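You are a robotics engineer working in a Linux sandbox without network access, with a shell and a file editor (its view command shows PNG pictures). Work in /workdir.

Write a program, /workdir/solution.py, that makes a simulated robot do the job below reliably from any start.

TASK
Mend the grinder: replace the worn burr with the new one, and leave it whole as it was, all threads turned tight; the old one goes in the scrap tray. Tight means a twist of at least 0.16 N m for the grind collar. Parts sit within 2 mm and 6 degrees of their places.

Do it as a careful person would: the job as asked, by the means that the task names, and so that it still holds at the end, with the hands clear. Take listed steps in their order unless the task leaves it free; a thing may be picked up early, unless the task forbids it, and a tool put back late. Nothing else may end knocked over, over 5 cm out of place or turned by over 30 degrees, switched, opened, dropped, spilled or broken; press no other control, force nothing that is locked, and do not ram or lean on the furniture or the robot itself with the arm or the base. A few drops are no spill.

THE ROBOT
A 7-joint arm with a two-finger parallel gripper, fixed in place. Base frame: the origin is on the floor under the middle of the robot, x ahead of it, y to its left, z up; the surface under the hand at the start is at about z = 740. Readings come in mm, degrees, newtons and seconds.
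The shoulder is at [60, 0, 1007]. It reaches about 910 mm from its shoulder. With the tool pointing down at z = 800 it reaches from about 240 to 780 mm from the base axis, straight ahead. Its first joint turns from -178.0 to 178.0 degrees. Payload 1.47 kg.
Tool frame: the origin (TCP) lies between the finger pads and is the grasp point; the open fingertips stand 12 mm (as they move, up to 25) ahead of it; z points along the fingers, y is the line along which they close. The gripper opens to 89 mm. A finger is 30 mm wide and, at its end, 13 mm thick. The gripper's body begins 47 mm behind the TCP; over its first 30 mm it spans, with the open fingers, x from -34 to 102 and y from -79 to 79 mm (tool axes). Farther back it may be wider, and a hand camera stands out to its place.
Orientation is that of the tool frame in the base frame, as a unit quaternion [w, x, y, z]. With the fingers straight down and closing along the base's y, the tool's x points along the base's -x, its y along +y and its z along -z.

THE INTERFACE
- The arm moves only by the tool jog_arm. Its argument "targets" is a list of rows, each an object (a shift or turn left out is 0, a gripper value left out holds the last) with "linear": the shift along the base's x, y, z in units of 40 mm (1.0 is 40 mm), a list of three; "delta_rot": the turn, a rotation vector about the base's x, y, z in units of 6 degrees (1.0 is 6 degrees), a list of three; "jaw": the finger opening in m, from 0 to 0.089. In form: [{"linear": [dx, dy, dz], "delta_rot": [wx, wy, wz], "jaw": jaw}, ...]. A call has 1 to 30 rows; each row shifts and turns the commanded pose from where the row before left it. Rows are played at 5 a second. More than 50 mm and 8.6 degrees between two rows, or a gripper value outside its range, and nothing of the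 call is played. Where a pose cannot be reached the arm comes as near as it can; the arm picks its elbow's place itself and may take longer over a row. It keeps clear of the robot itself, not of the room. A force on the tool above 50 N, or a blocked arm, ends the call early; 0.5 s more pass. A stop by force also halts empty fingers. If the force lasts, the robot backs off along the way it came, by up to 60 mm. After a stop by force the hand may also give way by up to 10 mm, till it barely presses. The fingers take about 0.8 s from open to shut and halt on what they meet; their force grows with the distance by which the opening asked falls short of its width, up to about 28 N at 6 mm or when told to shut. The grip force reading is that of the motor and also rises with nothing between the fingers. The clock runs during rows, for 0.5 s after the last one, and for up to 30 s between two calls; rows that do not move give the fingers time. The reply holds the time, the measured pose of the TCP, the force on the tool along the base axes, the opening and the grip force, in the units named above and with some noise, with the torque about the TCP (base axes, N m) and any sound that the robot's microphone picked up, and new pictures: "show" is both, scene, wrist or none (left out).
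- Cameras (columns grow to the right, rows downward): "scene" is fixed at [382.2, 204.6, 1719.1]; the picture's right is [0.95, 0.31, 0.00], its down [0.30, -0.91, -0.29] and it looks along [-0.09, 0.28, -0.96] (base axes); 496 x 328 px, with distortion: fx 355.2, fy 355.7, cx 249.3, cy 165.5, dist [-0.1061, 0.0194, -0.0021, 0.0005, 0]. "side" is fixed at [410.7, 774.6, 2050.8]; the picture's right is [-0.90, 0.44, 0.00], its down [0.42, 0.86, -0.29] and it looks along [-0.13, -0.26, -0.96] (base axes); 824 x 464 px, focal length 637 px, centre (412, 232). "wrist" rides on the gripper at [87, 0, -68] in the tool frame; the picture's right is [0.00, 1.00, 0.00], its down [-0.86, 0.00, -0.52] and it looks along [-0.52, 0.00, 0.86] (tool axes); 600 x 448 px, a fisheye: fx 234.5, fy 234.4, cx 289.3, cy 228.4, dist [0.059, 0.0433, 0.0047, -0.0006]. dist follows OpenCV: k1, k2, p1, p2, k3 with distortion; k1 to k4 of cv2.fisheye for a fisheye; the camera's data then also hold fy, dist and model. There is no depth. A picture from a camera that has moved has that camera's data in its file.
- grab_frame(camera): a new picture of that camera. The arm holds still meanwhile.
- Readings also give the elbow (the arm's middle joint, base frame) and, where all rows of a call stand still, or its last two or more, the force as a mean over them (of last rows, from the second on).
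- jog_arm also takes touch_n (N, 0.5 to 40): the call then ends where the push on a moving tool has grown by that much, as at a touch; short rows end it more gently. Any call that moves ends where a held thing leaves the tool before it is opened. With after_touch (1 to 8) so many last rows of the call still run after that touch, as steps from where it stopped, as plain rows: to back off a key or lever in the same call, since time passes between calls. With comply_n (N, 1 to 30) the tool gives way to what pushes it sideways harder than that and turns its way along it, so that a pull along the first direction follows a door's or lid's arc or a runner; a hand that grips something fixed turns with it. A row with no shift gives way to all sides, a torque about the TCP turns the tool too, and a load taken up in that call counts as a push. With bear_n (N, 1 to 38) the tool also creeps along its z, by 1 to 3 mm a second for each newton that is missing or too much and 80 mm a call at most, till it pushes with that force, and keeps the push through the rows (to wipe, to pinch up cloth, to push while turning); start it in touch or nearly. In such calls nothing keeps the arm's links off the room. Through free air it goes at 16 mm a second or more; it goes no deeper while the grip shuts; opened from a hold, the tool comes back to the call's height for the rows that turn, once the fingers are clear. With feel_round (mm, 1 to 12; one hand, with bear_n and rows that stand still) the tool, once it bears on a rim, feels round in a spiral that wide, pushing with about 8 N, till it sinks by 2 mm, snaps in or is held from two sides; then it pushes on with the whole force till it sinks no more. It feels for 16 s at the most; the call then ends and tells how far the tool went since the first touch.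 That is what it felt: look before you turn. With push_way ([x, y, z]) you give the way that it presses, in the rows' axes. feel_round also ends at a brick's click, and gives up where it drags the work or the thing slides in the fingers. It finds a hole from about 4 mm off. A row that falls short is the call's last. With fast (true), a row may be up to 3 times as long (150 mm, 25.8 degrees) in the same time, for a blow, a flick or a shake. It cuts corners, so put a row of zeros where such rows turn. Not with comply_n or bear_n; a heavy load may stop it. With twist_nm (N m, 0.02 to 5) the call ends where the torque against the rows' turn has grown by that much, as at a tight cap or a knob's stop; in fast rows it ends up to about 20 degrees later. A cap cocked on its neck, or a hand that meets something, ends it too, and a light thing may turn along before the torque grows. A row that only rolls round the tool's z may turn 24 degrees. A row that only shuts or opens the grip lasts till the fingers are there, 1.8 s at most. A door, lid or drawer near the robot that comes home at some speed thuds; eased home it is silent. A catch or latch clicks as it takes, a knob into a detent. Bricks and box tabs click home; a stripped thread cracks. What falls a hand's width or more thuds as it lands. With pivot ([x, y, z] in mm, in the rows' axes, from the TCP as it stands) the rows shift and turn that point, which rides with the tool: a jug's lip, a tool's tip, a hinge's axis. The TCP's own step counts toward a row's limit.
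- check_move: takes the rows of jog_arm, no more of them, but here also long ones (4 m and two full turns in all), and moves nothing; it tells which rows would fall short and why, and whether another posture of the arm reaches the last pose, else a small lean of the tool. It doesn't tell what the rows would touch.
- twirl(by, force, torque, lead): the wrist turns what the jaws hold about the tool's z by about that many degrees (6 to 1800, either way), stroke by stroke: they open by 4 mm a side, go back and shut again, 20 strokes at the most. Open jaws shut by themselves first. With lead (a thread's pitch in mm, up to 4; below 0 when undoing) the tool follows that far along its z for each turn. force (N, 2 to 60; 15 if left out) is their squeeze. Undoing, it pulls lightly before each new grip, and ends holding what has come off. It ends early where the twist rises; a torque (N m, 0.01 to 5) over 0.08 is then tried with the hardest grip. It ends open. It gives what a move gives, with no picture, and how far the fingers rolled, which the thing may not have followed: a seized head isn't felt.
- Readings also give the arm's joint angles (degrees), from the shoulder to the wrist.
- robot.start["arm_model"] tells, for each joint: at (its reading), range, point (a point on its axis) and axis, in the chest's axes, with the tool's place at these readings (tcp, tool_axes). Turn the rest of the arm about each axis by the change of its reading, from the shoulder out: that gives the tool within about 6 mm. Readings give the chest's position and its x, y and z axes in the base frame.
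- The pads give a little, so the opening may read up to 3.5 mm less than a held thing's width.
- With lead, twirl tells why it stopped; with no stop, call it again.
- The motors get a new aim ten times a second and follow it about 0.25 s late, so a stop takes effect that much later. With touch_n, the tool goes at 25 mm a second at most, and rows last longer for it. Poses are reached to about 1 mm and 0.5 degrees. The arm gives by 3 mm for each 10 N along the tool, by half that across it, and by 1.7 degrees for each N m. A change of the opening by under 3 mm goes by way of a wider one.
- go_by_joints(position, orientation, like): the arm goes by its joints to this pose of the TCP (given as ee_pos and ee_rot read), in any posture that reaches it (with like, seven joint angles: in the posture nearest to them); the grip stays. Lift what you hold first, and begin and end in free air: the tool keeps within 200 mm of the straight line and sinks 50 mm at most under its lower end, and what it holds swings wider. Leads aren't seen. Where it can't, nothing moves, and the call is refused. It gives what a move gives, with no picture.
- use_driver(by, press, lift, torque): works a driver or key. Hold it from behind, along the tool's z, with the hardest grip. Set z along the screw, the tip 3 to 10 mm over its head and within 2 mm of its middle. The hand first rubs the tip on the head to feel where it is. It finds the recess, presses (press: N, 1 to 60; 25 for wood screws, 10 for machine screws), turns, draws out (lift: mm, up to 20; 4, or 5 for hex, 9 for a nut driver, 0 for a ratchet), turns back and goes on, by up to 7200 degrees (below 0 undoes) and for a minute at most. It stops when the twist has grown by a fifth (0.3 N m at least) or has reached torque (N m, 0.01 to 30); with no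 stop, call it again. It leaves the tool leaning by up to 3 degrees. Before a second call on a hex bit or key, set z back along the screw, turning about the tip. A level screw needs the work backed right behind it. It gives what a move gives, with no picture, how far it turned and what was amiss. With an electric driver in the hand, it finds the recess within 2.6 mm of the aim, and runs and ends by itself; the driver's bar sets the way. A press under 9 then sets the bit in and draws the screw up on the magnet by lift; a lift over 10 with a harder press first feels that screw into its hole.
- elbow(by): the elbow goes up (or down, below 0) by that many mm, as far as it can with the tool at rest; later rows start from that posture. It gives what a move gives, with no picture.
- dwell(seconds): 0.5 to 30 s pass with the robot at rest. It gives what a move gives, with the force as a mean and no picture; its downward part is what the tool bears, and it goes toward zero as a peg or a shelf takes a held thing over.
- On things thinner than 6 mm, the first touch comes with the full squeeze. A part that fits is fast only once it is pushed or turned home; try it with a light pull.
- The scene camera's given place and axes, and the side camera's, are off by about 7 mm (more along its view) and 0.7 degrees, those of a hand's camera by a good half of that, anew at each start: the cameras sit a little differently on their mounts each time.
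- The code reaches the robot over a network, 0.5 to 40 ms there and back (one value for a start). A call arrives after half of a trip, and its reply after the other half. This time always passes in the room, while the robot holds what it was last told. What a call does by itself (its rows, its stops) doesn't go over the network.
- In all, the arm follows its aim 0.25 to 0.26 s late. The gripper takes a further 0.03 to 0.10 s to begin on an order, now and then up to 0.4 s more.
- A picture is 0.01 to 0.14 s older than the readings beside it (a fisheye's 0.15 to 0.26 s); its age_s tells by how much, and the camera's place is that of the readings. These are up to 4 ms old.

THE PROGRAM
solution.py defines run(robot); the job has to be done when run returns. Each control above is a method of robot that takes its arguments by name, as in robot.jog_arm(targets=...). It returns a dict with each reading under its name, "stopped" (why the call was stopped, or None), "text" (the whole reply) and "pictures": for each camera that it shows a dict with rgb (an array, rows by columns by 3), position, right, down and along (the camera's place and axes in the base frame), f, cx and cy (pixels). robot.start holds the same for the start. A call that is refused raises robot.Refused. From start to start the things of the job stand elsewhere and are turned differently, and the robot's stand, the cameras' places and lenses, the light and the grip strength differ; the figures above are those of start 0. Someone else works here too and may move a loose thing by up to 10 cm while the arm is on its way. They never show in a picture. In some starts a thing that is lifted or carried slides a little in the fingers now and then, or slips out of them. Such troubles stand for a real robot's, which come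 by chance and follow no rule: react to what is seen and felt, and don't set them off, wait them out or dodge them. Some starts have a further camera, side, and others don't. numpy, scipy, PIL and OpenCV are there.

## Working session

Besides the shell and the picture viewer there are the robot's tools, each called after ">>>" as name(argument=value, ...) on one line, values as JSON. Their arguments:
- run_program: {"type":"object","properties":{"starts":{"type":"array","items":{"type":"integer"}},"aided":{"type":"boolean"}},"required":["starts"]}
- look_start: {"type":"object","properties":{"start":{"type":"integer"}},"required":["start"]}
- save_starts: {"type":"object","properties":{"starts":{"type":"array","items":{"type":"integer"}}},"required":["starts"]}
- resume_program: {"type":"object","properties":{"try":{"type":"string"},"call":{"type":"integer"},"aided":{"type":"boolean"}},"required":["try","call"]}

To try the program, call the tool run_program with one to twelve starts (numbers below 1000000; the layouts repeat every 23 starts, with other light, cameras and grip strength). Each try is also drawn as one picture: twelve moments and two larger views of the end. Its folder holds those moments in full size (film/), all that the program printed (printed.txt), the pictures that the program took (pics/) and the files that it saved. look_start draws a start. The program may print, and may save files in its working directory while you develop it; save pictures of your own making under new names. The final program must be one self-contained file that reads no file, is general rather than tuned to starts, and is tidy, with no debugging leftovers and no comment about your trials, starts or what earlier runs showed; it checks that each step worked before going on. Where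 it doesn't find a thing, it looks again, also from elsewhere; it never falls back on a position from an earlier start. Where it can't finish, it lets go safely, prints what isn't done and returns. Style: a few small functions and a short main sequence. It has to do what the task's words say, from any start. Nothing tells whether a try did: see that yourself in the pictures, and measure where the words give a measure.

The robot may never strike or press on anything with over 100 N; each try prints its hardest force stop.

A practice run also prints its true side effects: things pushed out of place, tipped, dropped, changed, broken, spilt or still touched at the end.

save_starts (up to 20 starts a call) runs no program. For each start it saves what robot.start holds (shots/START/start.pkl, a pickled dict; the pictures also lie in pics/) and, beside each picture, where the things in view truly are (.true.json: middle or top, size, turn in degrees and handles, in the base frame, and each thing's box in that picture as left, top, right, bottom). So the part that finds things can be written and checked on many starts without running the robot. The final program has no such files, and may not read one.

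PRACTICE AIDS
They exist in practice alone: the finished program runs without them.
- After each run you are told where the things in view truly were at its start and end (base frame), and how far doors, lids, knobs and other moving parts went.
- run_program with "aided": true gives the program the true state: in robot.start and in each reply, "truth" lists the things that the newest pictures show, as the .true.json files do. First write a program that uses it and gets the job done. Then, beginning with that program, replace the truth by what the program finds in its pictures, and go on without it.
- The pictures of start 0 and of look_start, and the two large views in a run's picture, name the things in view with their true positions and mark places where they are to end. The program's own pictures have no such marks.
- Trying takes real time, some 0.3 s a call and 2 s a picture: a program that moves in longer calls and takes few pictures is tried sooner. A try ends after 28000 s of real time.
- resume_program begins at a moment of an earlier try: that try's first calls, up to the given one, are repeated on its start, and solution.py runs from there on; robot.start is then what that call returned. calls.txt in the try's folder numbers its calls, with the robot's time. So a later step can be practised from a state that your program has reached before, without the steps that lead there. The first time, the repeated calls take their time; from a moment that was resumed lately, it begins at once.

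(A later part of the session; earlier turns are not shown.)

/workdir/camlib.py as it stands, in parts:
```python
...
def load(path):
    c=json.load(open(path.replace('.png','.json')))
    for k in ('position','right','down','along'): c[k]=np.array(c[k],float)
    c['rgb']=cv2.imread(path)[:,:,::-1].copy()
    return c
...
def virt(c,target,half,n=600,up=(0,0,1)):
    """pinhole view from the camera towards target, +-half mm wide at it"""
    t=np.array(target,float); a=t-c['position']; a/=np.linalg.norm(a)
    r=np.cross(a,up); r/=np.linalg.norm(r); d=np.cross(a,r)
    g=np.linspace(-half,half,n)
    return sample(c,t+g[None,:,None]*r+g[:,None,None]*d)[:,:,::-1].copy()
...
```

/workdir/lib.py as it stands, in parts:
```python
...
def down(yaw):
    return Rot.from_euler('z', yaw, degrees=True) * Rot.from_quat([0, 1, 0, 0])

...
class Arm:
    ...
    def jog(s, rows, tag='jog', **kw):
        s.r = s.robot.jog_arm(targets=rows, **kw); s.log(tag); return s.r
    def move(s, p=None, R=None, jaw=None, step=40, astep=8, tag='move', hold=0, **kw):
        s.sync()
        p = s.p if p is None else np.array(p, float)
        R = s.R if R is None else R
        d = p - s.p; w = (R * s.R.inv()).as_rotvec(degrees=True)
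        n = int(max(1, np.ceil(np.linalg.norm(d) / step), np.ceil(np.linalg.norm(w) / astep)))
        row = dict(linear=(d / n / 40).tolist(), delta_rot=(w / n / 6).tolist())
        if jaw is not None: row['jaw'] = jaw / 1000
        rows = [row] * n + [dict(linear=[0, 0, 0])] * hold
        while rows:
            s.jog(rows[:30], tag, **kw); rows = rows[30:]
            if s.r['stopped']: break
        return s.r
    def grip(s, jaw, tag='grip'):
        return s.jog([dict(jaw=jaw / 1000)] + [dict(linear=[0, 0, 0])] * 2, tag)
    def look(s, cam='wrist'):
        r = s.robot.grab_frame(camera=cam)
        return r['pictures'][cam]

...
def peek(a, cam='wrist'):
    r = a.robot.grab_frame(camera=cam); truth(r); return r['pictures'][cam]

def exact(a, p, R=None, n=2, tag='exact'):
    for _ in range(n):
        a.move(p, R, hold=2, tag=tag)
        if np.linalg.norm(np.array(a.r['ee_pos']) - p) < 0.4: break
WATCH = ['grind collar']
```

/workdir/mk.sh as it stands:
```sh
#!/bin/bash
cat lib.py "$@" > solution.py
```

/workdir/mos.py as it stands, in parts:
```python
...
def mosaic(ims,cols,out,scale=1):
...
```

```bash
cd /workdir; cat > e4.py <<'E'
Z0 = dict(linear=[0, 0, 0])
WATCH[:] = ['burr retainer', 'worn burr']
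G = np.array([220, 530, 0.]); Z = np.array([0, 0, 1.])
def views(a, z):
    for yaw, back in ((-90, 0), (-90, 70), (0, 0), (0, 70), (-180, 0)):
        R = down(yaw)
        a.move(G + z * Z - R.apply([back, 0, 0]), R, hold=2, tag='view', jaw=89); peek(a)
def run(robot):
    a = Arm(robot)
    a.move(G + 890 * Z, step=5, touch_n=8)
    R = down(-90)
    a.move((90, 400, 890), R)
    peek(a)
    a.move((90, 400, 775), R)
    a.move((90, 400, 755), R, step=3, touch_n=3)
    a.grip(89)
    a.move((90, 400, 890), R)
    views(a, 875)
    a.move(G + 875 * Z, R, jaw=60)
    exact(a, G + 853 * Z, R)
    peek(a)
    exact(a, G + 852 * Z, R)
    a.grip(0)
    peek(a)
E
./mk.sh e4.py
```

```text
(no output)
```

>>> resume_program(try="007_start0", call=73, aided=true)

```text
start 0: the program ran to its end; ended at 133 s after 25 calls; force stops 0; side effects: none; picture: runs/008_start0/film.png
truly, at the start (base frame, mm): new burr middle [371.0, 433.0, 752.0], turned -114.0 degrees; bean funnel middle [220.0, 530.0, 873.0], turned 0.0 degrees; grind collar middle [220.0, 530.0, 837.0], turned 0.0 degrees; worn burr middle [220.0, 530.0, 828.0], turned 0.0 degrees; scrap tray top [375.0, 561.0, 744.0], turned 26.0 degrees; grinder leaflet middle [257.0, 782.0, 873.0], turned 2.0 degrees
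truly, at the end (base frame, mm): new burr middle [371.0, 433.0, 752.0], turned -114.0 degrees; burr retainer middle [220.0, 530.0, 838.0], turned 0.0 degrees; bean funnel middle [89.0, 480.0, 766.0], turned 0.0 degrees; grind collar middle [91.0, 401.0, 759.0], turned 41.0 degrees; worn burr middle [220.0, 530.0, 828.0], turned 0.0 degrees; scrap tray top [375.0, 561.0, 744.0], turned 26.0 degrees; scrap tray middle [375.0, 561.0, 754.0], turned 26.0 degrees; grinder leaflet middle [257.0, 782.0, 873.0], turned 2.0 degrees
n burr [220.0, 530.0, 828.0] 0.0 0 [816.0, 840.0]
[124.4] view: p=[291.9, 529.0, 874.3] ypr=[0.2, -0.0, 0.5] F=[0.42, 0.37, 0.31] T=[-0.01, 0.04, 0.01] w=88.6 g=0.0 j7=-107.7 stop=None
   T  burr retainer [220.0, 530.0, 838.0] 0.0 0 [833.0, 844.0]
   T  worn burr [220.0, 530.0, 828.0] 0.0 0 [816.0, 840.0]
[127.9] view: p=[248.3, 529.7, 875.5] ypr=[107.7, -0.6, -0.0] F=[0.7, -0.6, -0.4] T=[0.0, 0.01, 0.01] w=88.6 g=0.1 j7=-175.5 stop=None
      | out of reach, approached as far as the arm can: row 15 (row 15: joint 7 at its end (1 is at the shoulder); short by 3.0 mm and 8.0 degrees)
   T  burr retainer [220.0, 530.0, 838.0] 0.0 0 [833.0, 844.0]
   T  worn burr [220.0, 530.0, 828.0] 0.0 0 [816.0, 840.0]
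[128.7] move: p=[247.9, 529.5, 875.4] ypr=[107.7, 0.0, -0.2] F=[0.7, 0.4, 0.0] T=[-0.02, 0.0, 0.02] w=60.4 g=0.0 j7=-175.5 stop=None
      | out of reach, approached as far as the arm can: row 1 (row 1: joint 7 at its end (1 is at the shoulder); short by 1.0 mm and 8.0 degrees)
[129.4] exact: p=[247.8, 529.5, 875.5] ypr=[107.7, 0.0, -0.2] F=[0.4, 0.7, -0.8] T=[-0.01, 0.01, -0.01] w=60.4 g=0.0 j7=-175.5 stop=None
      | out of reach, approached as far as the arm can: row 1 (row 1: joint 7 at its end (1 is at the shoulder); short by 1.0 mm and 8.0 degrees)
[130.1] exact: p=[247.8, 529.5, 875.5] ypr=[107.7, 0.0, -0.2] F=[0.2, 0.1, -0.8] T=[0.03, 0.02, 0.0] w=60.4 g=0.1 j7=-175.5 stop=None
      | out of reach, approached as far as the arm can: row 1 (row 1: joint 7 at its end (1 is at the shoulder); short by 2.0 mm and 8.0 degrees)
   T  burr retainer [220.0, 530.0, 838.0] 0.0 0 [833.0, 844.0]
   T  worn burr [220.0, 530.0, 828.0] 0.0 0 [816.0, 840.0]
[130.8] exact: p=[247.8, 529.5, 875.5] ypr=[107.7, 0.0, -0.2] F=[0.2, -0.4, 0.6] T=[0.02, -0.03, -0.01] w=60.4 g=0.0 j7=-175.5 stop=None
      | out of reach, approached as far as the arm can: row 1 (row 1: joint 7 at its end (1 is at the shoulder); short by 2.0 mm and 8.0 degrees)
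[131.5] exact: p=[247.8, 529.5, 875.5] ypr=[107.7, 0.0, -0.2] F=[0.2, -1.1, 0.2] T=[0.03, 0.0, -0.03] w=60.4 g=0.1 j7=-175.5 stop=None
      | out of reach, approached as far as the arm can: row 1 (row 1: joint 7 at its end (1 is at the shoulder); short by 2.0 mm and 8.0 degrees)
[133.2] grip: p=[247.8, 529.5, 875.5] ypr=[107.7, 0.0, -0.2] F=[0.18, -0.04, 0.1] T=[-0.03, -0.02, 0.02] w=0.0 g=22.9 j7=-175.5 stop=None
   T  burr retainer [220.0, 530.0, 838.0] 0.0 0 [833.0, 844.0]
   T  worn burr [220.0, 530.0, 828.0] 0.0 0 [816.0, 840.0]
```

```bash
cd /workdir; d=$(ls -d runs/* | tail -1); cat $d/printed.txt | head -12; tail -3 $d/calls.txt;  python3 -c "
from camlib import *; from mos import *
import glob
fs=sorted(glob.glob('$d/pics/*wrist.png')); print(fs)
mosaic([cv2.imread(f) for f in fs],3,'v/a.png')
"
```

```text
[107.5] move: p=[218.8, 529.3, 890.5] ypr=[29.9, 0.1, 0.1] F=[-0.1, -1.1, -0.6] T=[-0.02, -0.05, 0.03] w=57.5 g=27.3 j7=-132.8 stop=None
[111.1] move: p=[90.3, 400.4, 891.0] ypr=[-90.0, 0.0, -0.2] F=[-0.7, -0.2, -0.7] T=[-0.02, -0.04, -0.01] w=57.5 g=28.0 j7=-6.7 stop=None
   T  burr retainer [220.0, 530.0, 838.0] 0.0 0 [833.0, 844.0]
   T  worn burr [220.0, 530.0, 828.0] 0.0 0 [816.0, 840.0]
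[112.2] move: p=[90.2, 400.9, 774.0] ypr=[-89.8, -0.2, 0.3] F=[-0.2, 0.2, -1.5] T=[-0.01, 0.01, 0.0] w=57.5 g=27.6 j7=-0.6 stop=None
[113.7] move: p=[90.4, 400.8, 766.9] ypr=[-89.8, -0.1, 0.2] F=[0.6, 0.5, 0.2] T=[0.02, -0.03, 0.01] w=57.5 g=27.2 j7=0.0 stop=stopped in row 5: the force on the tool changed by as much as was asked; the commanded pose now lies on the row's line, as far along as the tool got
[115.2] grip: p=[90.9, 399.8, 767.0] ypr=[-89.8, -0.1, 0.2] F=[0.06, -0.08, -0.06] T=[0.01, 0.0, 0.0] w=88.6 g=0.1 j7=-0.1 stop=None
[116.5] move: p=[89.4, 399.5, 892.3] ypr=[-90.0, 0.0, -0.2] F=[0.3, -0.4, -0.3] T=[0.0, 0.02, -0.01] w=88.6 g=0.1 j7=-6.4 stop=None
[118.4] view: p=[220.3, 532.0, 873.1] ypr=[-90.3, -0.0, -0.2] F=[0.5, 0.27, -0.31] T=[-0.01, 0.01, 0.01] w=88.6 g=0.1 j7=-13.4 stop=None
   T  burr retainer [220.0, 530.0, 838.0] 0.0 0 [833.0, 844.0]
   T  worn burr [220.0, 530.0, 828.0] 0.0 0 [816.0, 840.0]
[119.7] view: p=[221.2, 459.5, 875.3] ypr=[-89.8, 0.1, 0.1] F=[-0.12, -0.38, -0.19] T=[0.02, -0.01, -0.04] w=88.6 g=0.1 j7=-17.8 stop=None
96 131.5 s jog_arm
97 133.2 s jog_arm
98 133.2 s grab_frame
['runs/008_start0/pics/100_wrist.png', 'runs/008_start0/pics/107_wrist.png', 'runs/008_start0/pics/109_wrist.png', 'runs/008_start0/pics/111_wrist.png', 'runs/008_start0/pics/113_wrist.png', 'runs/008_start0/pics/116_wrist.png', 'runs/008_start0/pics/120_wrist.png', 'runs/008_start0/pics/124_wrist.png']
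```

View /workdir/v/a.png

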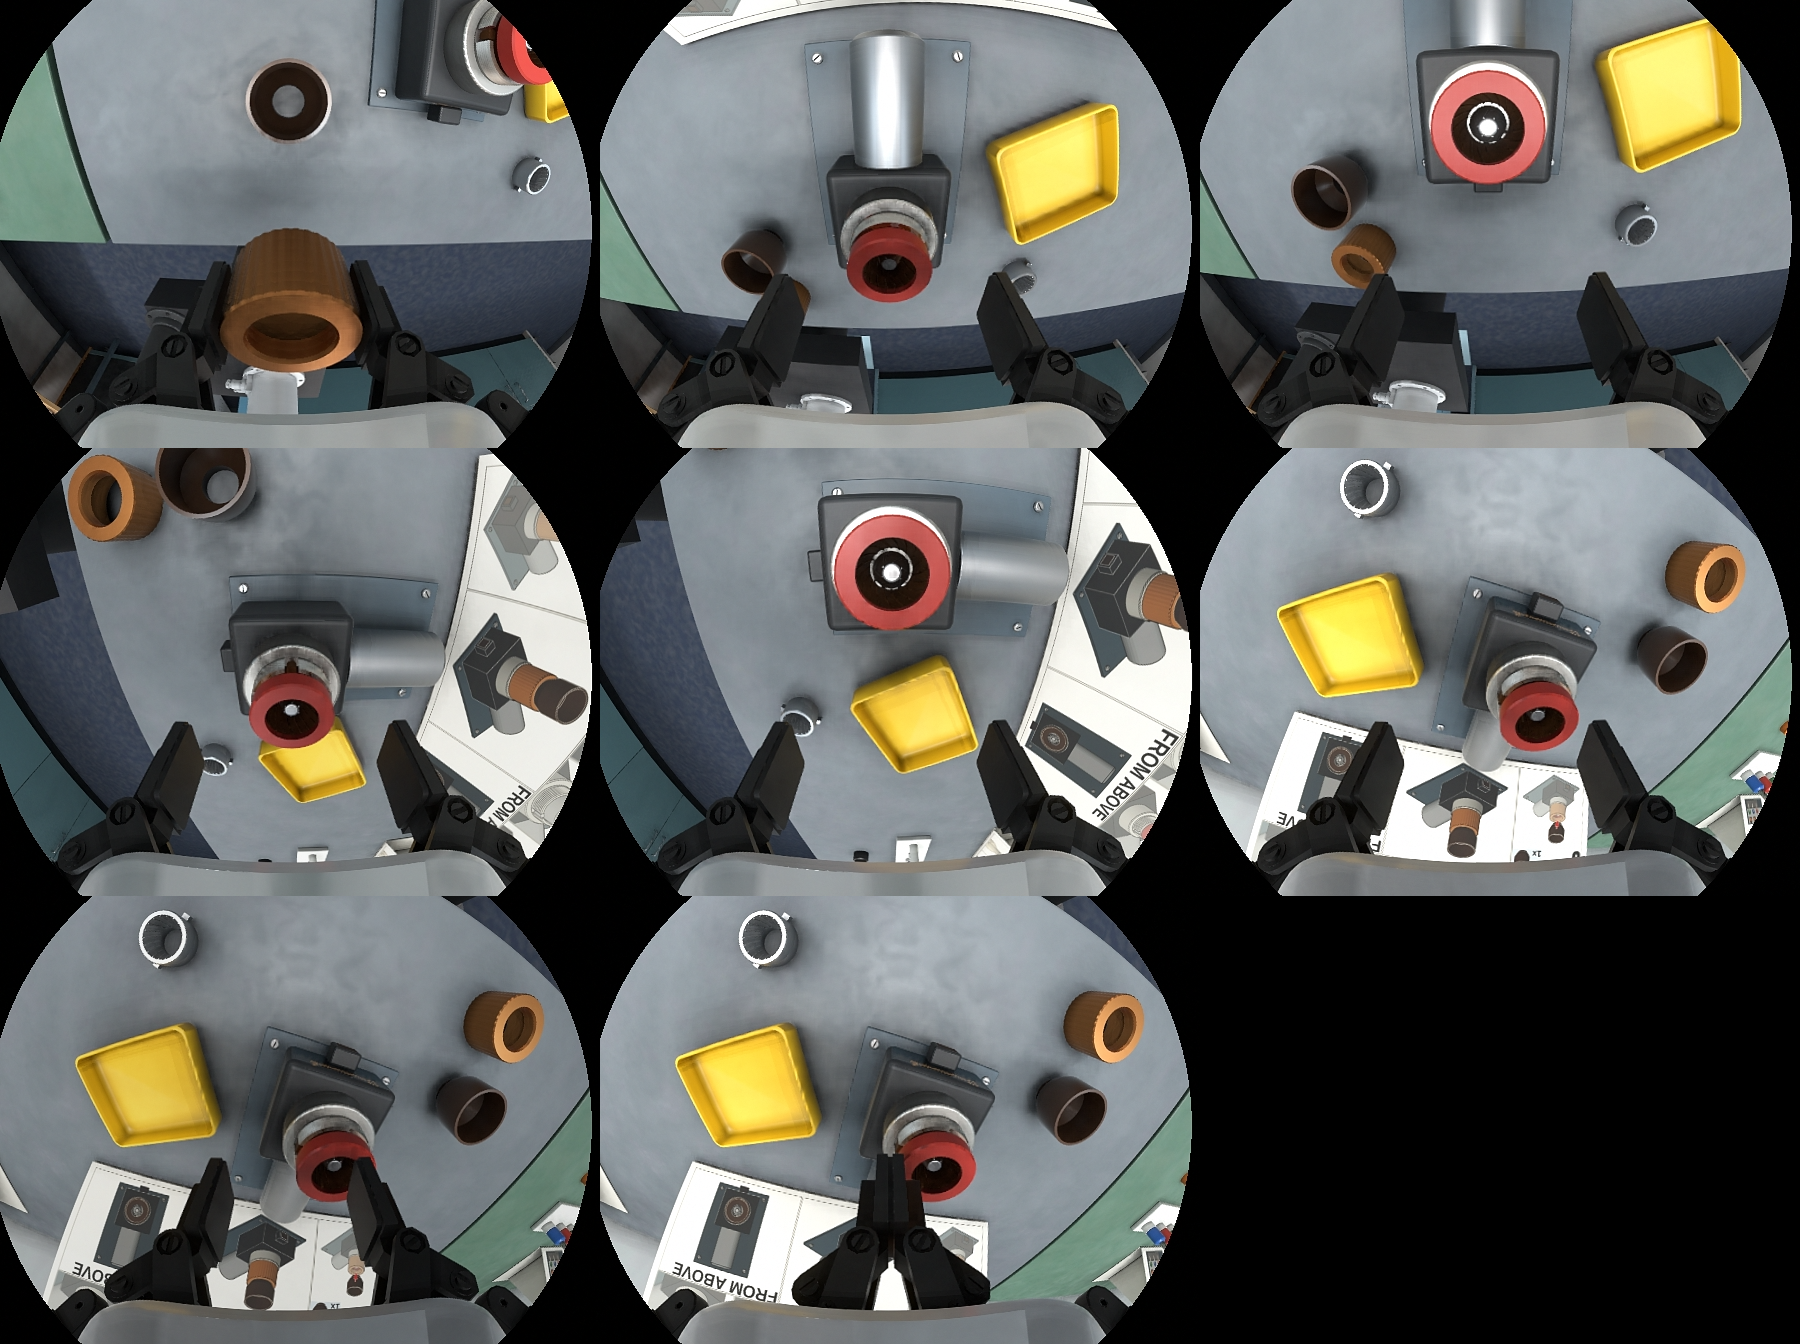

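```bash
cd /workdir; python3 - <<'E'
s=open('/workdir/lib.py').read()
s=s.replace("""        n = int(max(1, np.ceil(np.linalg.norm(d) / step), np.ceil(np.linalg.norm(w) / astep)))
""","""        if np.linalg.norm(w) > 60 and abs(w[2]) > 0.98 * np.linalg.norm(w):
            j = s.r['joint angles'][6]
            if abs(j - w[2]) > 175: w = w * (1 - 360 / np.linalg.norm(w))
        n = int(max(1, np.ceil(np.linalg.norm(d) / step), np.ceil(np.linalg.norm(w) / astep)))
""")
open('/workdir/lib.py','w').write(s)
E
cat > e5.py <<'E'
Z0 = dict(linear=[0, 0, 0])
WATCH[:] = ['burr retainer', 'worn burr']
G = np.array([220, 530, 0.]); Z = np.array([0, 0, 1.])
def views(a, z):
    for yaw, back in ((-90, 0), (-90, 70), (0, 0), (0, 70), (-90,0), (-180, 0), (-180,70)):
        R = down(yaw)
        a.move(G + z * Z - R.apply([back, 0, 0]), R, hold=2, tag='view', jaw=89); a.look()
def run(robot):
    a = Arm(robot)
    R = down(-90)
    a.move((200, 370, 875), down(0))
    a.move((200, 370, 790), R)
    for w in (0, 37, 45, 57, 70, 89):
        a.grip(w)
        a.move((200, 370, 745), R, step=3, touch_n=3, tag='touch')
        a.move((200, 370, 772), R)
    a.move((200, 370, 875), R)
    a.move(G + 875 * Z, R, jaw=60)
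    exact(a, G + 856 * Z, R)
    a.grip(0)
    peek(a)
    for k in range(3):
        a.jog([dict(linear=[0, 0, 2 / 40])] + [Z0] * 2, 'pull')
    a.move(G + 880 * Z, step=5, touch_n=8)
    peek(a)
    a.move((200, 370, 880), R)
    a.move((200, 370, 772), R)
    a.move((200, 370, 755), R, step=3, touch_n=3)
    a.grip(60)
    a.move((200, 370, 880), R)
    peek(a)
    views(a, 865)
E
./mk.sh e5.py
```

```text
(no output)
```

>>> resume_program(try="008_start0", call=97, aided=true)

```text
start 0: the program ran to its end; ended at 197 s after 51 calls; force stops 0; side effects: none; picture: runs/009_start0/film.png
truly, at the start (base frame, mm): new burr middle [371.0, 433.0, 752.0], turned -114.0 degrees; bean funnel middle [220.0, 530.0, 873.0], turned 0.0 degrees; grind collar middle [220.0, 530.0, 837.0], turned 0.0 degrees; worn burr middle [220.0, 530.0, 828.0], turned 0.0 degrees; scrap tray top [375.0, 561.0, 744.0], turned 26.0 degrees; grinder leaflet middle [257.0, 782.0, 873.0], turned 2.0 degrees
truly, at the end (base frame, mm): new burr middle [371.0, 433.0, 752.0], turned -114.0 degrees; burr retainer middle [199.0, 370.0, 745.0], turned 0.0 degrees; bean funnel middle [89.0, 480.0, 766.0], turned 0.0 degrees; grind collar middle [91.0, 401.0, 759.0], turned 41.0 degrees; worn burr middle [221.0, 530.0, 828.0], turned 0.0 degrees; scrap tray top [375.0, 561.0, 744.0], turned 26.0 degrees; scrap tray middle [375.0, 561.0, 754.0], turned 26.0 degrees; grinder leaflet middle [257.0, 782.0, 873.0], turned 2.0 degrees
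 0.0, -0.2] F=[-0.1, -0.11, -0.01] T=[-0.01, 0.03, 0.01] w=45.1 g=27.5 j7=24.4 stop=None
[171.9] pull: p=[221.8, 530.4, 860.9] ypr=[-90.0, 0.0, -0.2] F=[-0.01, -0.02, -0.36] T=[-0.02, -0.01, 0.03] w=45.1 g=27.9 j7=24.4 stop=None
[173.1] pull: p=[220.7, 530.1, 862.8] ypr=[-90.0, 0.0, -0.2] F=[-0.05, 0.07, -0.2] T=[-0.01, 0.0, -0.01] w=45.1 g=28.2 j7=24.5 stop=None
[174.4] move: p=[221.0, 530.5, 880.7] ypr=[-90.0, 0.0, -0.3] F=[0.1, -0.1, 0.0] T=[-0.01, 0.01, 0.02] w=45.1 g=28.0 j7=24.2 stop=None
   T  burr retainer [221.0, 530.0, 863.0] 0.0 0 [857.0, 868.0]
   T  worn burr [221.0, 530.0, 828.0] 0.0 0 [816.0, 840.0]
[175.9] move: p=[201.8, 370.2, 881.7] ypr=[-90.0, 0.2, 0.2] F=[0.4, -0.9, -0.1] T=[0.03, 0.05, 0.01] w=45.1 g=27.9 j7=31.1 stop=None
[177.0] move: p=[199.0, 369.7, 770.8] ypr=[-90.0, -0.1, 0.1] F=[-0.7, -1.0, -0.2] T=[0.0, 0.0, -0.01] w=45.1 g=27.7 j7=32.2 stop=None
[178.5] move: p=[199.8, 371.2, 763.8] ypr=[-90.0, -0.1, 0.1] F=[-0.2, -0.8, 0.3] T=[0.04, 0.01, -0.02] w=45.1 g=28.1 j7=32.1 stop=stopped in row 5: the force on the tool changed by as much as was asked; the commanded pose now lies on the row's line, as far along as the tool got
[179.8] grip: p=[199.0, 370.6, 763.6] ypr=[-90.0, -0.1, 0.1] F=[-0.02, -0.29, -0.03] T=[0.0, 0.03, 0.03] w=59.8 g=0.1 j7=32.3 stop=None
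[180.9] move: p=[198.8, 370.1, 879.6] ypr=[-90.0, 0.1, 0.2] F=[0.5, 1.3, 0.5] T=[0.01, 0.01, 0.02] w=59.8 g=0.1 j7=31.2 stop=None
   T  burr retainer [199.0, 370.0, 745.0] 0.0 0 [740.0, 751.0]
   T  worn burr [221.0, 530.0, 828.0] 0.0 0 [816.0, 840.0]
[182.8] view: p=[220.3, 529.2, 862.9] ypr=[-90.0, 0.1, -0.2] F=[0.07, 0.58, 0.15] T=[0.03, 0.0, 0.01] w=88.5 g=0.1 j7=24.4 stop=None
[184.1] view: p=[221.3, 460.5, 866.3] ypr=[-89.8, -0.2, 0.1] F=[0.0, -0.79, -0.03] T=[-0.02, 0.0, 0.0] w=88.5 g=0.0 j7=27.2 stop=None
[187.5] view: p=[219.5, 530.3, 865.4] ypr=[-0.0, 0.1, -0.3] F=[0.0, -0.02, 0.02] T=[0.02, -0.01, -0.02] w=88.5 g=0.0 j7=-64.9 stop=None
[188.8] view: p=[289.9, 528.9, 863.6] ypr=[-0.3, 0.1, 0.2] F=[0.35, -0.07, 0.06] T=[0.0, -0.02, 0.01] w=88.5 g=0.0 j7=-73.3 stop=None
[192.1] view: p=[218.8, 530.5, 866.7] ypr=[-89.8, -0.3, -0.0] F=[0.39, 0.58, 0.29] T=[0.0, 0.0, -0.01] w=88.5 g=0.0 j7=24.5 stop=None
[195.5] view: p=[221.6, 530.7, 865.1] ypr=[-180.0, 0.1, 0.1] F=[0.08, -0.15, -0.13] T=[0.01, 0.03, 0.0] w=88.5 g=0.0 j7=113.4 stop=None
[196.9] view: p=[149.4, 529.8, 864.1] ypr=[-179.9, 0.1, 0.1] F=[-0.49, -0.01, -0.24] T=[0.0, 0.03, 0.04] w=88.5 g=0.0 j7=122.1 stop=None
```

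```bash
cd /workdir; d=$(ls -d runs/* | tail -1); cat $d/printed.txt | grep -e touch -e pull -e T..burr -e grip| cut -c1-150; tail -1 $d/calls.txt;  python3 -c "
from camlib import *; from mos import *
import glob
fs=sorted(glob.glob('$d/pics/*wrist.png')); print(fs)
mosaic([cv2.imread(f) for f in fs[1:]],3,'v/a.png')
"
```

```text
[141.2] grip: p=[200.8, 372.2, 792.6] ypr=[-89.6, -0.3, -0.0] F=[0.01, -0.22, 0.22] T=[-0.01, 0.01, -0.03] w=0.0 g=22.7 j7=31.7 stop=None
[143.9] touch: p=[199.1, 371.0, 764.5] ypr=[-90.1, -0.2, -0.2] F=[-0.2, -0.2, 1.2] T=[0.02, 0.02, -0.01] w=0.0 g=23.0 j7=32.3 stop=stopped in row 11: 
[146.2] grip: p=[199.6, 370.1, 772.0] ypr=[-90.2, 0.5, 0.3] F=[0.01, 0.14, -0.09] T=[0.01, 0.0, 0.03] w=37.1 g=0.1 j7=32.5 stop=None
[147.6] touch: p=[199.6, 370.4, 764.3] ypr=[-90.2, -0.2, 0.0] F=[0.0, 0.7, 0.5] T=[0.0, 0.01, -0.04] w=37.1 g=0.1 j7=32.3 stop=stopped in row 4: the f
[149.6] grip: p=[200.6, 370.7, 772.5] ypr=[-89.7, 0.1, 0.1] F=[0.06, 0.04, 0.16] T=[-0.04, 0.01, -0.02] w=44.8 g=0.0 j7=31.8 stop=None
[151.1] touch: p=[200.7, 370.0, 763.5] ypr=[-89.7, 0.1, 0.1] F=[0.3, -0.3, -0.7] T=[0.02, 0.05, -0.01] w=44.8 g=0.1 j7=31.7 stop=stopped in row 5: the
[153.1] grip: p=[199.3, 370.5, 771.9] ypr=[-90.3, 0.1, 0.1] F=[0.12, -0.14, -0.09] T=[-0.03, 0.02, 0.0] w=56.8 g=0.0 j7=32.5 stop=None
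[154.6] touch: p=[199.9, 369.7, 761.7] ypr=[-90.2, 0.1, 0.1] F=[-0.2, 0.2, 0.6] T=[0.0, 0.03, 0.0] w=56.8 g=0.1 j7=32.4 stop=stopped in row 5: the for
[156.7] grip: p=[198.8, 370.7, 772.0] ypr=[-89.7, 0.1, 0.1] F=[0.15, -0.13, -0.11] T=[-0.01, 0.0, 0.01] w=70.2 g=0.1 j7=32.0 stop=None
[158.6] touch: p=[199.8, 369.5, 758.9] ypr=[-90.0, 0.0, -0.2] F=[-0.8, -0.3, 1.9] T=[-0.03, -0.02, -0.01] w=70.2 g=0.0 j7=32.0 stop=stopped in row 7: 
[160.6] grip: p=[200.7, 369.3, 771.8] ypr=[-90.0, 0.0, -0.2] F=[0.06, 0.02, -0.22] T=[0.03, 0.02, 0.0] w=88.6 g=0.1 j7=31.8 stop=None
[162.8] touch: p=[200.4, 370.6, 752.4] ypr=[-90.1, -0.1, -0.1] F=[0.8, -0.1, 0.5] T=[-0.02, 0.01, 0.01] w=88.6 g=0.1 j7=32.1 stop=stopped in row 9: th
[169.7] grip: p=[220.5, 530.4, 856.3] ypr=[-90.0, 0.0, -0.2] F=[0.14, 0.05, -0.06] T=[0.0, 0.02, 0.01] w=45.1 g=27.8 j7=24.6 stop=None
   T  burr retainer [220.0, 530.0, 839.0] 0.0 0 [833.0, 844.0]
[170.8] pull: p=[221.4, 530.8, 858.3] ypr=[-90.0, 0.0, -0.2] F=[-0.1, -0.11, -0.01] T=[-0.01, 0.03, 0.01] w=45.1 g=27.5 j7=24.4 stop=None
[171.9] pull: p=[221.8, 530.4, 860.9] ypr=[-90.0, 0.0, -0.2] F=[-0.01, -0.02, -0.36] T=[-0.02, -0.01, 0.03] w=45.1 g=27.9 j7=24.4 stop=None
[173.1] pull: p=[220.7, 530.1, 862.8] ypr=[-90.0, 0.0, -0.2] F=[-0.05, 0.07, -0.2] T=[-0.01, 0.0, -0.01] w=45.1 g=28.2 j7=24.5 stop=None
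   T  burr retainer [221.0, 530.0, 863.0] 0.0 0 [857.0, 868.0]
[179.8] grip: p=[199.0, 370.6, 763.6] ypr=[-90.0, -0.1, 0.1] F=[-0.02, -0.29, -0.03] T=[0.0, 0.03, 0.03] w=59.8 g=0.1 j7=32.3 stop=None
   T  burr retainer [199.0, 370.0, 745.0] 0.0 0 [740.0, 751.0]
148 196.9 s grab_frame
['runs/009_start0/pics/155_wrist.png', 'runs/009_start0/pics/161_wrist.png', 'runs/009_start0/pics/167_wrist.png', 'runs/009_start0/pics/170_wrist.png', 'runs/009_start0/pics/172_wrist.png', 'runs/009_start0/pics/174_wrist.png', 'runs/009_start0/pics/176_wrist.png', 'runs/009_start0/pics/178_wrist.png', 'runs/009_start0/pics/181_wrist.png', 'runs/009_start0/pics/183_wrist.png']
```

View /workdir/v/a.png

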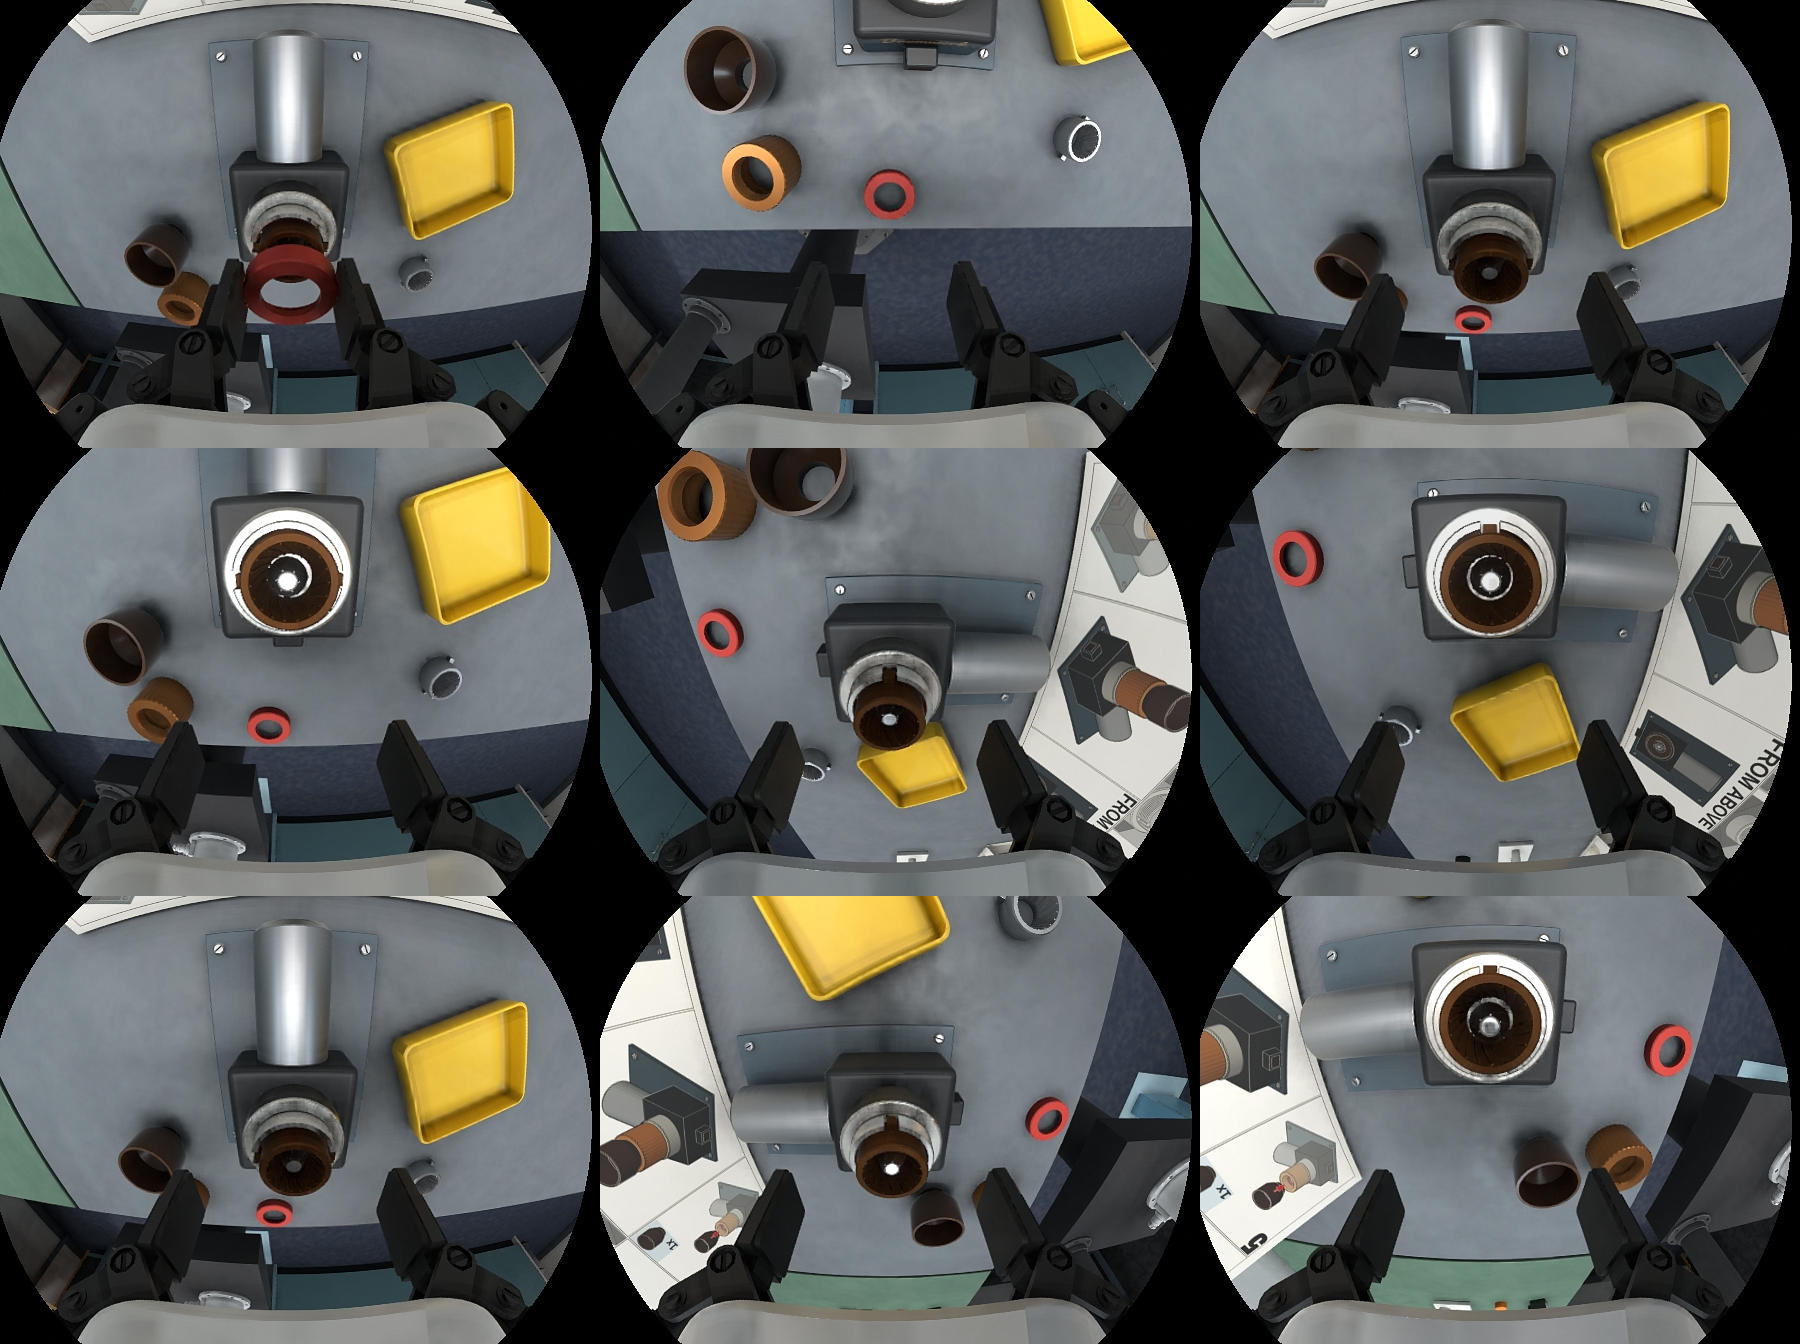

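```bash
cd /workdir; cat > e6.py <<'E'
Z0 = dict(linear=[0, 0, 0])
WATCH[:] = ['new burr', 'worn burr']
G = np.array([220, 530, 0.]); Z = np.array([0, 0, 1.])
def run(robot):
    a = Arm(robot)
    R = down(-180)
    a.move(G + 870 * Z, R, jaw=55)
    exact(a, G + 854.5 * Z, R)
    a.grip(0)
    peek(a)
    for k in range(3):
        a.jog([dict(linear=[0, 0, 2 / 40])] + [Z0] * 2, 'pull')
    a.move(G + 885 * Z, step=5, touch_n=8)
    peek(a)
    a.move((375, 561, 885), R)
    a.move((375, 561, 792), R)
    a.move((375, 561, 770), R, step=3, touch_n=3)
    a.grip(55)
    a.move((375, 561, 885), R)
    peek(a)
    for yaw, back in ((-180, 0), (-180,87), (-90, 0), (-90, 87), (0, 0), (0, 87)):
        R = down(yaw)
        a.move(G + 858 * Z - R.apply([back, 0, 0]), R, hold=2, tag='view', jaw=89); a.look()
    B = np.array([371, 433, 0.])
    a.move(B + 870 * Z)
    for yaw, back in ((-24, 0), (-24,87), (-114, 0), (-114, 87), (-204,0), (-204,87)):
        R = down(yaw)
        a.move(B + 795 * Z - R.apply([back, 0, 0]), R, hold=2, tag='view', jaw=89); a.look()
E
./mk.sh e6.py
```

```text
(no output)
```

>>> resume_program(try="009_start0", call=147, aided=true)

```text
start 0: the program ran to its end; ended at 240 s after 41 calls; force stops 0; side effects: none; picture: runs/010_start0/film.png
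truly, at the start (base frame, mm): new burr middle [371.0, 433.0, 752.0], turned -114.0 degrees; bean funnel middle [220.0, 530.0, 873.0], turned 0.0 degrees; grind collar middle [220.0, 530.0, 837.0], turned 0.0 degrees; worn burr middle [220.0, 530.0, 828.0], turned 0.0 degrees; scrap tray top [375.0, 561.0, 744.0], turned 26.0 degrees; grinder leaflet middle [257.0, 782.0, 873.0], turned 2.0 degrees
truly, at the end (base frame, mm): new burr middle [371.0, 433.0, 752.0], turned -114.0 degrees; burr retainer middle [199.0, 371.0, 745.0], turned 0.0 degrees; bean funnel middle [89.0, 480.0, 766.0], turned 0.0 degrees; grind collar middle [91.0, 401.0, 759.0], turned 41.0 degrees; worn burr middle [377.0, 561.0, 756.0], turned 0.0 degrees; scrap tray top [375.0, 561.0, 744.0], turned 26.0 degrees; scrap tray middle [375.0, 561.0, 754.0], turned 26.0 degrees; grinder leaflet middle [257.0, 782.0, 873.0], turned 2.0 degrees
 -1.0] T=[0.01, 0.04, 0.0] w=37.4 g=27.6 j7=93.3 stop=None
[210.8] move: p=[374.8, 560.8, 783.2] ypr=[179.8, 0.1, -0.1] F=[-0.7, -0.5, 0.6] T=[-0.01, 0.0, -0.01] w=37.4 g=28.4 j7=93.3 stop=stopped in row 5: the force on the tool changed by as much as was asked; the commanded pose now lies on the row's line, as far along as the tool got
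[212.1] grip: p=[375.8, 561.0, 783.4] ypr=[179.8, 0.1, -0.1] F=[-0.01, 0.23, 0.19] T=[-0.01, 0.04, 0.01] w=54.8 g=0.0 j7=93.1 stop=None
[213.2] move: p=[375.8, 561.9, 886.2] ypr=[-179.7, -0.3, 0.1] F=[0.5, 0.3, -0.8] T=[-0.02, -0.01, 0.02] w=54.8 g=0.1 j7=90.1 stop=None
   T  new burr [371.0, 433.0, 752.0] -114.0 0 [740.0, 764.0]
   T  worn burr [377.0, 561.0, 756.0] 0.0 0 [744.0, 768.0]
[215.1] view: p=[217.3, 531.1, 857.6] ypr=[179.8, 0.2, -0.1] F=[-0.22, 0.19, 0.19] T=[0.02, 0.0, -0.02] w=88.8 g=0.1 j7=114.2 stop=None
[216.7] view: p=[134.2, 529.4, 858.6] ypr=[179.8, -0.1, 0.0] F=[-0.45, -0.18, 0.12] T=[0.01, 0.03, 0.03] w=88.8 g=0.0 j7=123.9 stop=None
[220.0] view: p=[221.3, 528.9, 856.8] ypr=[-89.8, 0.0, 0.0] F=[0.05, 0.14, -0.28] T=[-0.02, 0.02, -0.01] w=88.8 g=0.1 j7=24.3 stop=None
[221.5] view: p=[221.1, 443.5, 858.2] ypr=[-89.8, 0.0, 0.0] F=[-0.21, -0.45, 0.13] T=[0.02, -0.01, -0.02] w=88.8 g=0.1 j7=27.5 stop=None
[224.8] view: p=[218.9, 530.1, 858.1] ypr=[-0.2, 0.0, 0.0] F=[-0.19, 0.16, 0.03] T=[-0.01, 0.01, 0.04] w=88.8 g=0.1 j7=-64.5 stop=None
[226.4] view: p=[308.6, 530.0, 859.4] ypr=[0.0, 0.1, 0.1] F=[0.48, -0.02, -0.09] T=[-0.01, 0.0, 0.0] w=88.8 g=0.2 j7=-76.2 stop=None
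[227.5] move: p=[368.4, 435.9, 868.6] ypr=[0.2, -0.0, 0.3] F=[-0.2, -0.8, 0.4] T=[-0.03, -0.05, -0.02] w=88.8 g=0.0 j7=-81.6 stop=None
[229.2] view: p=[373.0, 431.3, 794.8] ypr=[-23.8, 0.1, -0.1] F=[0.34, 0.07, -0.24] T=[-0.02, -0.01, 0.0] w=88.8 g=0.0 j7=-57.9 stop=None
[230.8] view: p=[451.2, 395.9, 793.9] ypr=[-24.2, 0.1, -0.2] F=[0.24, -0.16, -0.06] T=[0.02, 0.02, 0.01] w=88.8 g=0.1 j7=-68.1 stop=None
[234.1] view: p=[369.3, 433.5, 795.0] ypr=[-114.2, -0.3, 0.2] F=[-0.25, 0.14, -0.28] T=[0.0, -0.01, 0.05] w=88.8 g=0.1 j7=33.0 stop=None
[235.6] view: p=[336.9, 353.8, 796.4] ypr=[-114.1, 0.1, -0.1] F=[-0.18, -0.61, 0.1] T=[-0.01, -0.01, 0.0] w=88.8 g=0.1 j7=36.1 stop=None
[238.9] view: p=[369.5, 432.3, 795.4] ypr=[156.5, 0.1, 0.3] F=[0.17, 0.28, -0.08] T=[-0.04, -0.01, 0.0] w=88.8 g=0.1 j7=122.1 stop=None
[240.5] view: p=[291.0, 469.4, 796.0] ypr=[155.9, 0.1, -0.2] F=[0.03, -0.06, 0.18] T=[-0.03, 0.02, -0.02] w=88.8 g=0.0 j7=133.0 stop=None
```

```bash
cd /workdir; d=$(ls -d runs/* | tail -1); cat $d/printed.txt | head -22| cut -c1-150; tail -1 $d/calls.txt;  python3 -c "
from camlib import *; from mos import *
import glob
fs=sorted(glob.glob('$d/pics/*wrist.png')); print(fs)
ims=[]
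for k,f in enumerate(fs[3:]):
    c=load(f)
    ims.append(virt(c,(220,530,822) if k<6 else (371,433,752),36 if k<6 else 30,450,up=-c['down']))
mosaic(ims,4,'v/a.png')
"
```

```text
[198.1] move: p=[218.3, 531.6, 870.9] ypr=[179.9, -0.2, -0.1] F=[-0.5, -1.4, 0.7] T=[-0.01, -0.03, 0.02] w=54.0 g=0.1 j7=113.6 stop=None
[199.2] exact: p=[220.4, 528.8, 855.0] ypr=[179.9, -0.1, -0.1] F=[-0.21, -0.02, 0.1] T=[0.02, -0.02, 0.01] w=54.0 g=0.0 j7=113.8 stop=None
[200.3] exact: p=[220.3, 529.5, 855.2] ypr=[179.9, -0.1, -0.1] F=[-0.28, 0.29, -0.07] T=[0.01, -0.03, -0.01] w=54.0 g=0.0 j7=113.8 stop=None
[201.8] grip: p=[220.1, 529.7, 855.4] ypr=[179.9, 0.2, 0.1] F=[-0.74, 1.09, 1.13] T=[0.04, 0.07, 0.03] w=37.4 g=27.7 j7=113.8 stop=None
   T  new burr [371.0, 433.0, 752.0] -114.0 0 [740.0, 764.0]
   T  worn burr [221.0, 530.0, 828.0] 0.0 0 [816.0, 840.0]
[203.0] pull: p=[220.4, 529.6, 856.5] ypr=[179.9, 0.1, 0.2] F=[-1.93, 0.75, -1.61] T=[0.02, 0.06, -0.03] w=37.4 g=27.8 j7=113.9 stop=None
[204.1] pull: p=[220.0, 529.7, 858.1] ypr=[-180.0, 0.1, 0.1] F=[-3.34, 1.32, -2.25] T=[0.08, 0.11, -0.03] w=37.4 g=27.8 j7=113.8 stop=None
[205.2] pull: p=[220.5, 529.9, 859.8] ypr=[179.9, 0.1, 0.2] F=[-2.91, 0.77, -1.93] T=[0.05, 0.03, -0.01] w=37.4 g=27.6 j7=113.8 stop=None
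[206.9] move: p=[220.9, 529.7, 885.5] ypr=[-180.0, 0.3, 0.2] F=[-0.2, -0.1, -2.3] T=[0.03, -0.01, -0.02] w=37.4 g=27.7 j7=113.1 stop=None
   T  new burr [371.0, 433.0, 752.0] -114.0 0 [740.0, 764.0]
   T  worn burr [222.0, 530.0, 858.0] 0.0 1 [846.0, 870.0]
[208.2] move: p=[373.3, 561.4, 885.2] ypr=[-179.7, -0.1, -0.1] F=[-1.2, 1.2, 0.1] T=[-0.04, -0.03, 0.0] w=37.4 g=27.8 j7=91.0 stop=None
[209.3] move: p=[375.4, 559.3, 790.4] ypr=[179.8, 0.1, -0.1] F=[-0.7, 0.2, -1.0] T=[0.01, 0.04, 0.0] w=37.4 g=27.6 j7=93.3 stop=None
[210.8] move: p=[374.8, 560.8, 783.2] ypr=[179.8, 0.1, -0.1] F=[-0.7, -0.5, 0.6] T=[-0.01, 0.0, -0.01] w=37.4 g=28.4 j7=93.3 stop=stopped in row 5: th
[212.1] grip: p=[375.8, 561.0, 783.4] ypr=[179.8, 0.1, -0.1] F=[-0.01, 0.23, 0.19] T=[-0.01, 0.04, 0.01] w=54.8 g=0.0 j7=93.1 stop=None
[213.2] move: p=[375.8, 561.9, 886.2] ypr=[-179.7, -0.3, 0.1] F=[0.5, 0.3, -0.8] T=[-0.02, -0.01, 0.02] w=54.8 g=0.1 j7=90.1 stop=None
   T  new burr [371.0, 433.0, 752.0] -114.0 0 [740.0, 764.0]
   T  worn burr [377.0, 561.0, 756.0] 0.0 0 [744.0, 768.0]
[215.1] view: p=[217.3, 531.1, 857.6] ypr=[179.8, 0.2, -0.1] F=[-0.22, 0.19, 0.19] T=[0.02, 0.0, -0.02] w=88.8 g=0.1 j7=114.2 stop=None
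[216.7] view: p=[134.2, 529.4, 858.6] ypr=[179.8, -0.1, 0.0] F=[-0.45, -0.18, 0.12] T=[0.01, 0.03, 0.03] w=88.8 g=0.0 j7=123.9 stop=None
[220.0] view: p=[221.3, 528.9, 856.8] ypr=[-89.8, 0.0, 0.0] F=[0.05, 0.14, -0.28] T=[-0.02, 0.02, -0.01] w=88.8 g=0.1 j7=24.3 stop=None
188 240.5 s grab_frame
['runs/010_start0/pics/189_wrist.png', 'runs/010_start0/pics/195_wrist.png', 'runs/010_start0/pics/201_wrist.png', 'runs/010_start0/pics/203_wrist.png', 'runs/010_start0/pics/205_wrist.png', 'runs/010_start0/pics/208_wrist.png', 'runs/010_start0/pics/210_wrist.png', 'runs/010_start0/pics/212_wrist.png', 'runs/010_start0/pics/214_wrist.png', 'runs/010_start0/pics/217_wrist.png', 'runs/010_start0/pics/219_wrist.png', 'runs/010_start0/pics/222_wrist.png', 'runs/010_start0/pics/224_wrist.png', 'runs/010_start0/pics/226_wrist.png', 'runs/010_start0/pics/228_wrist.png']
```

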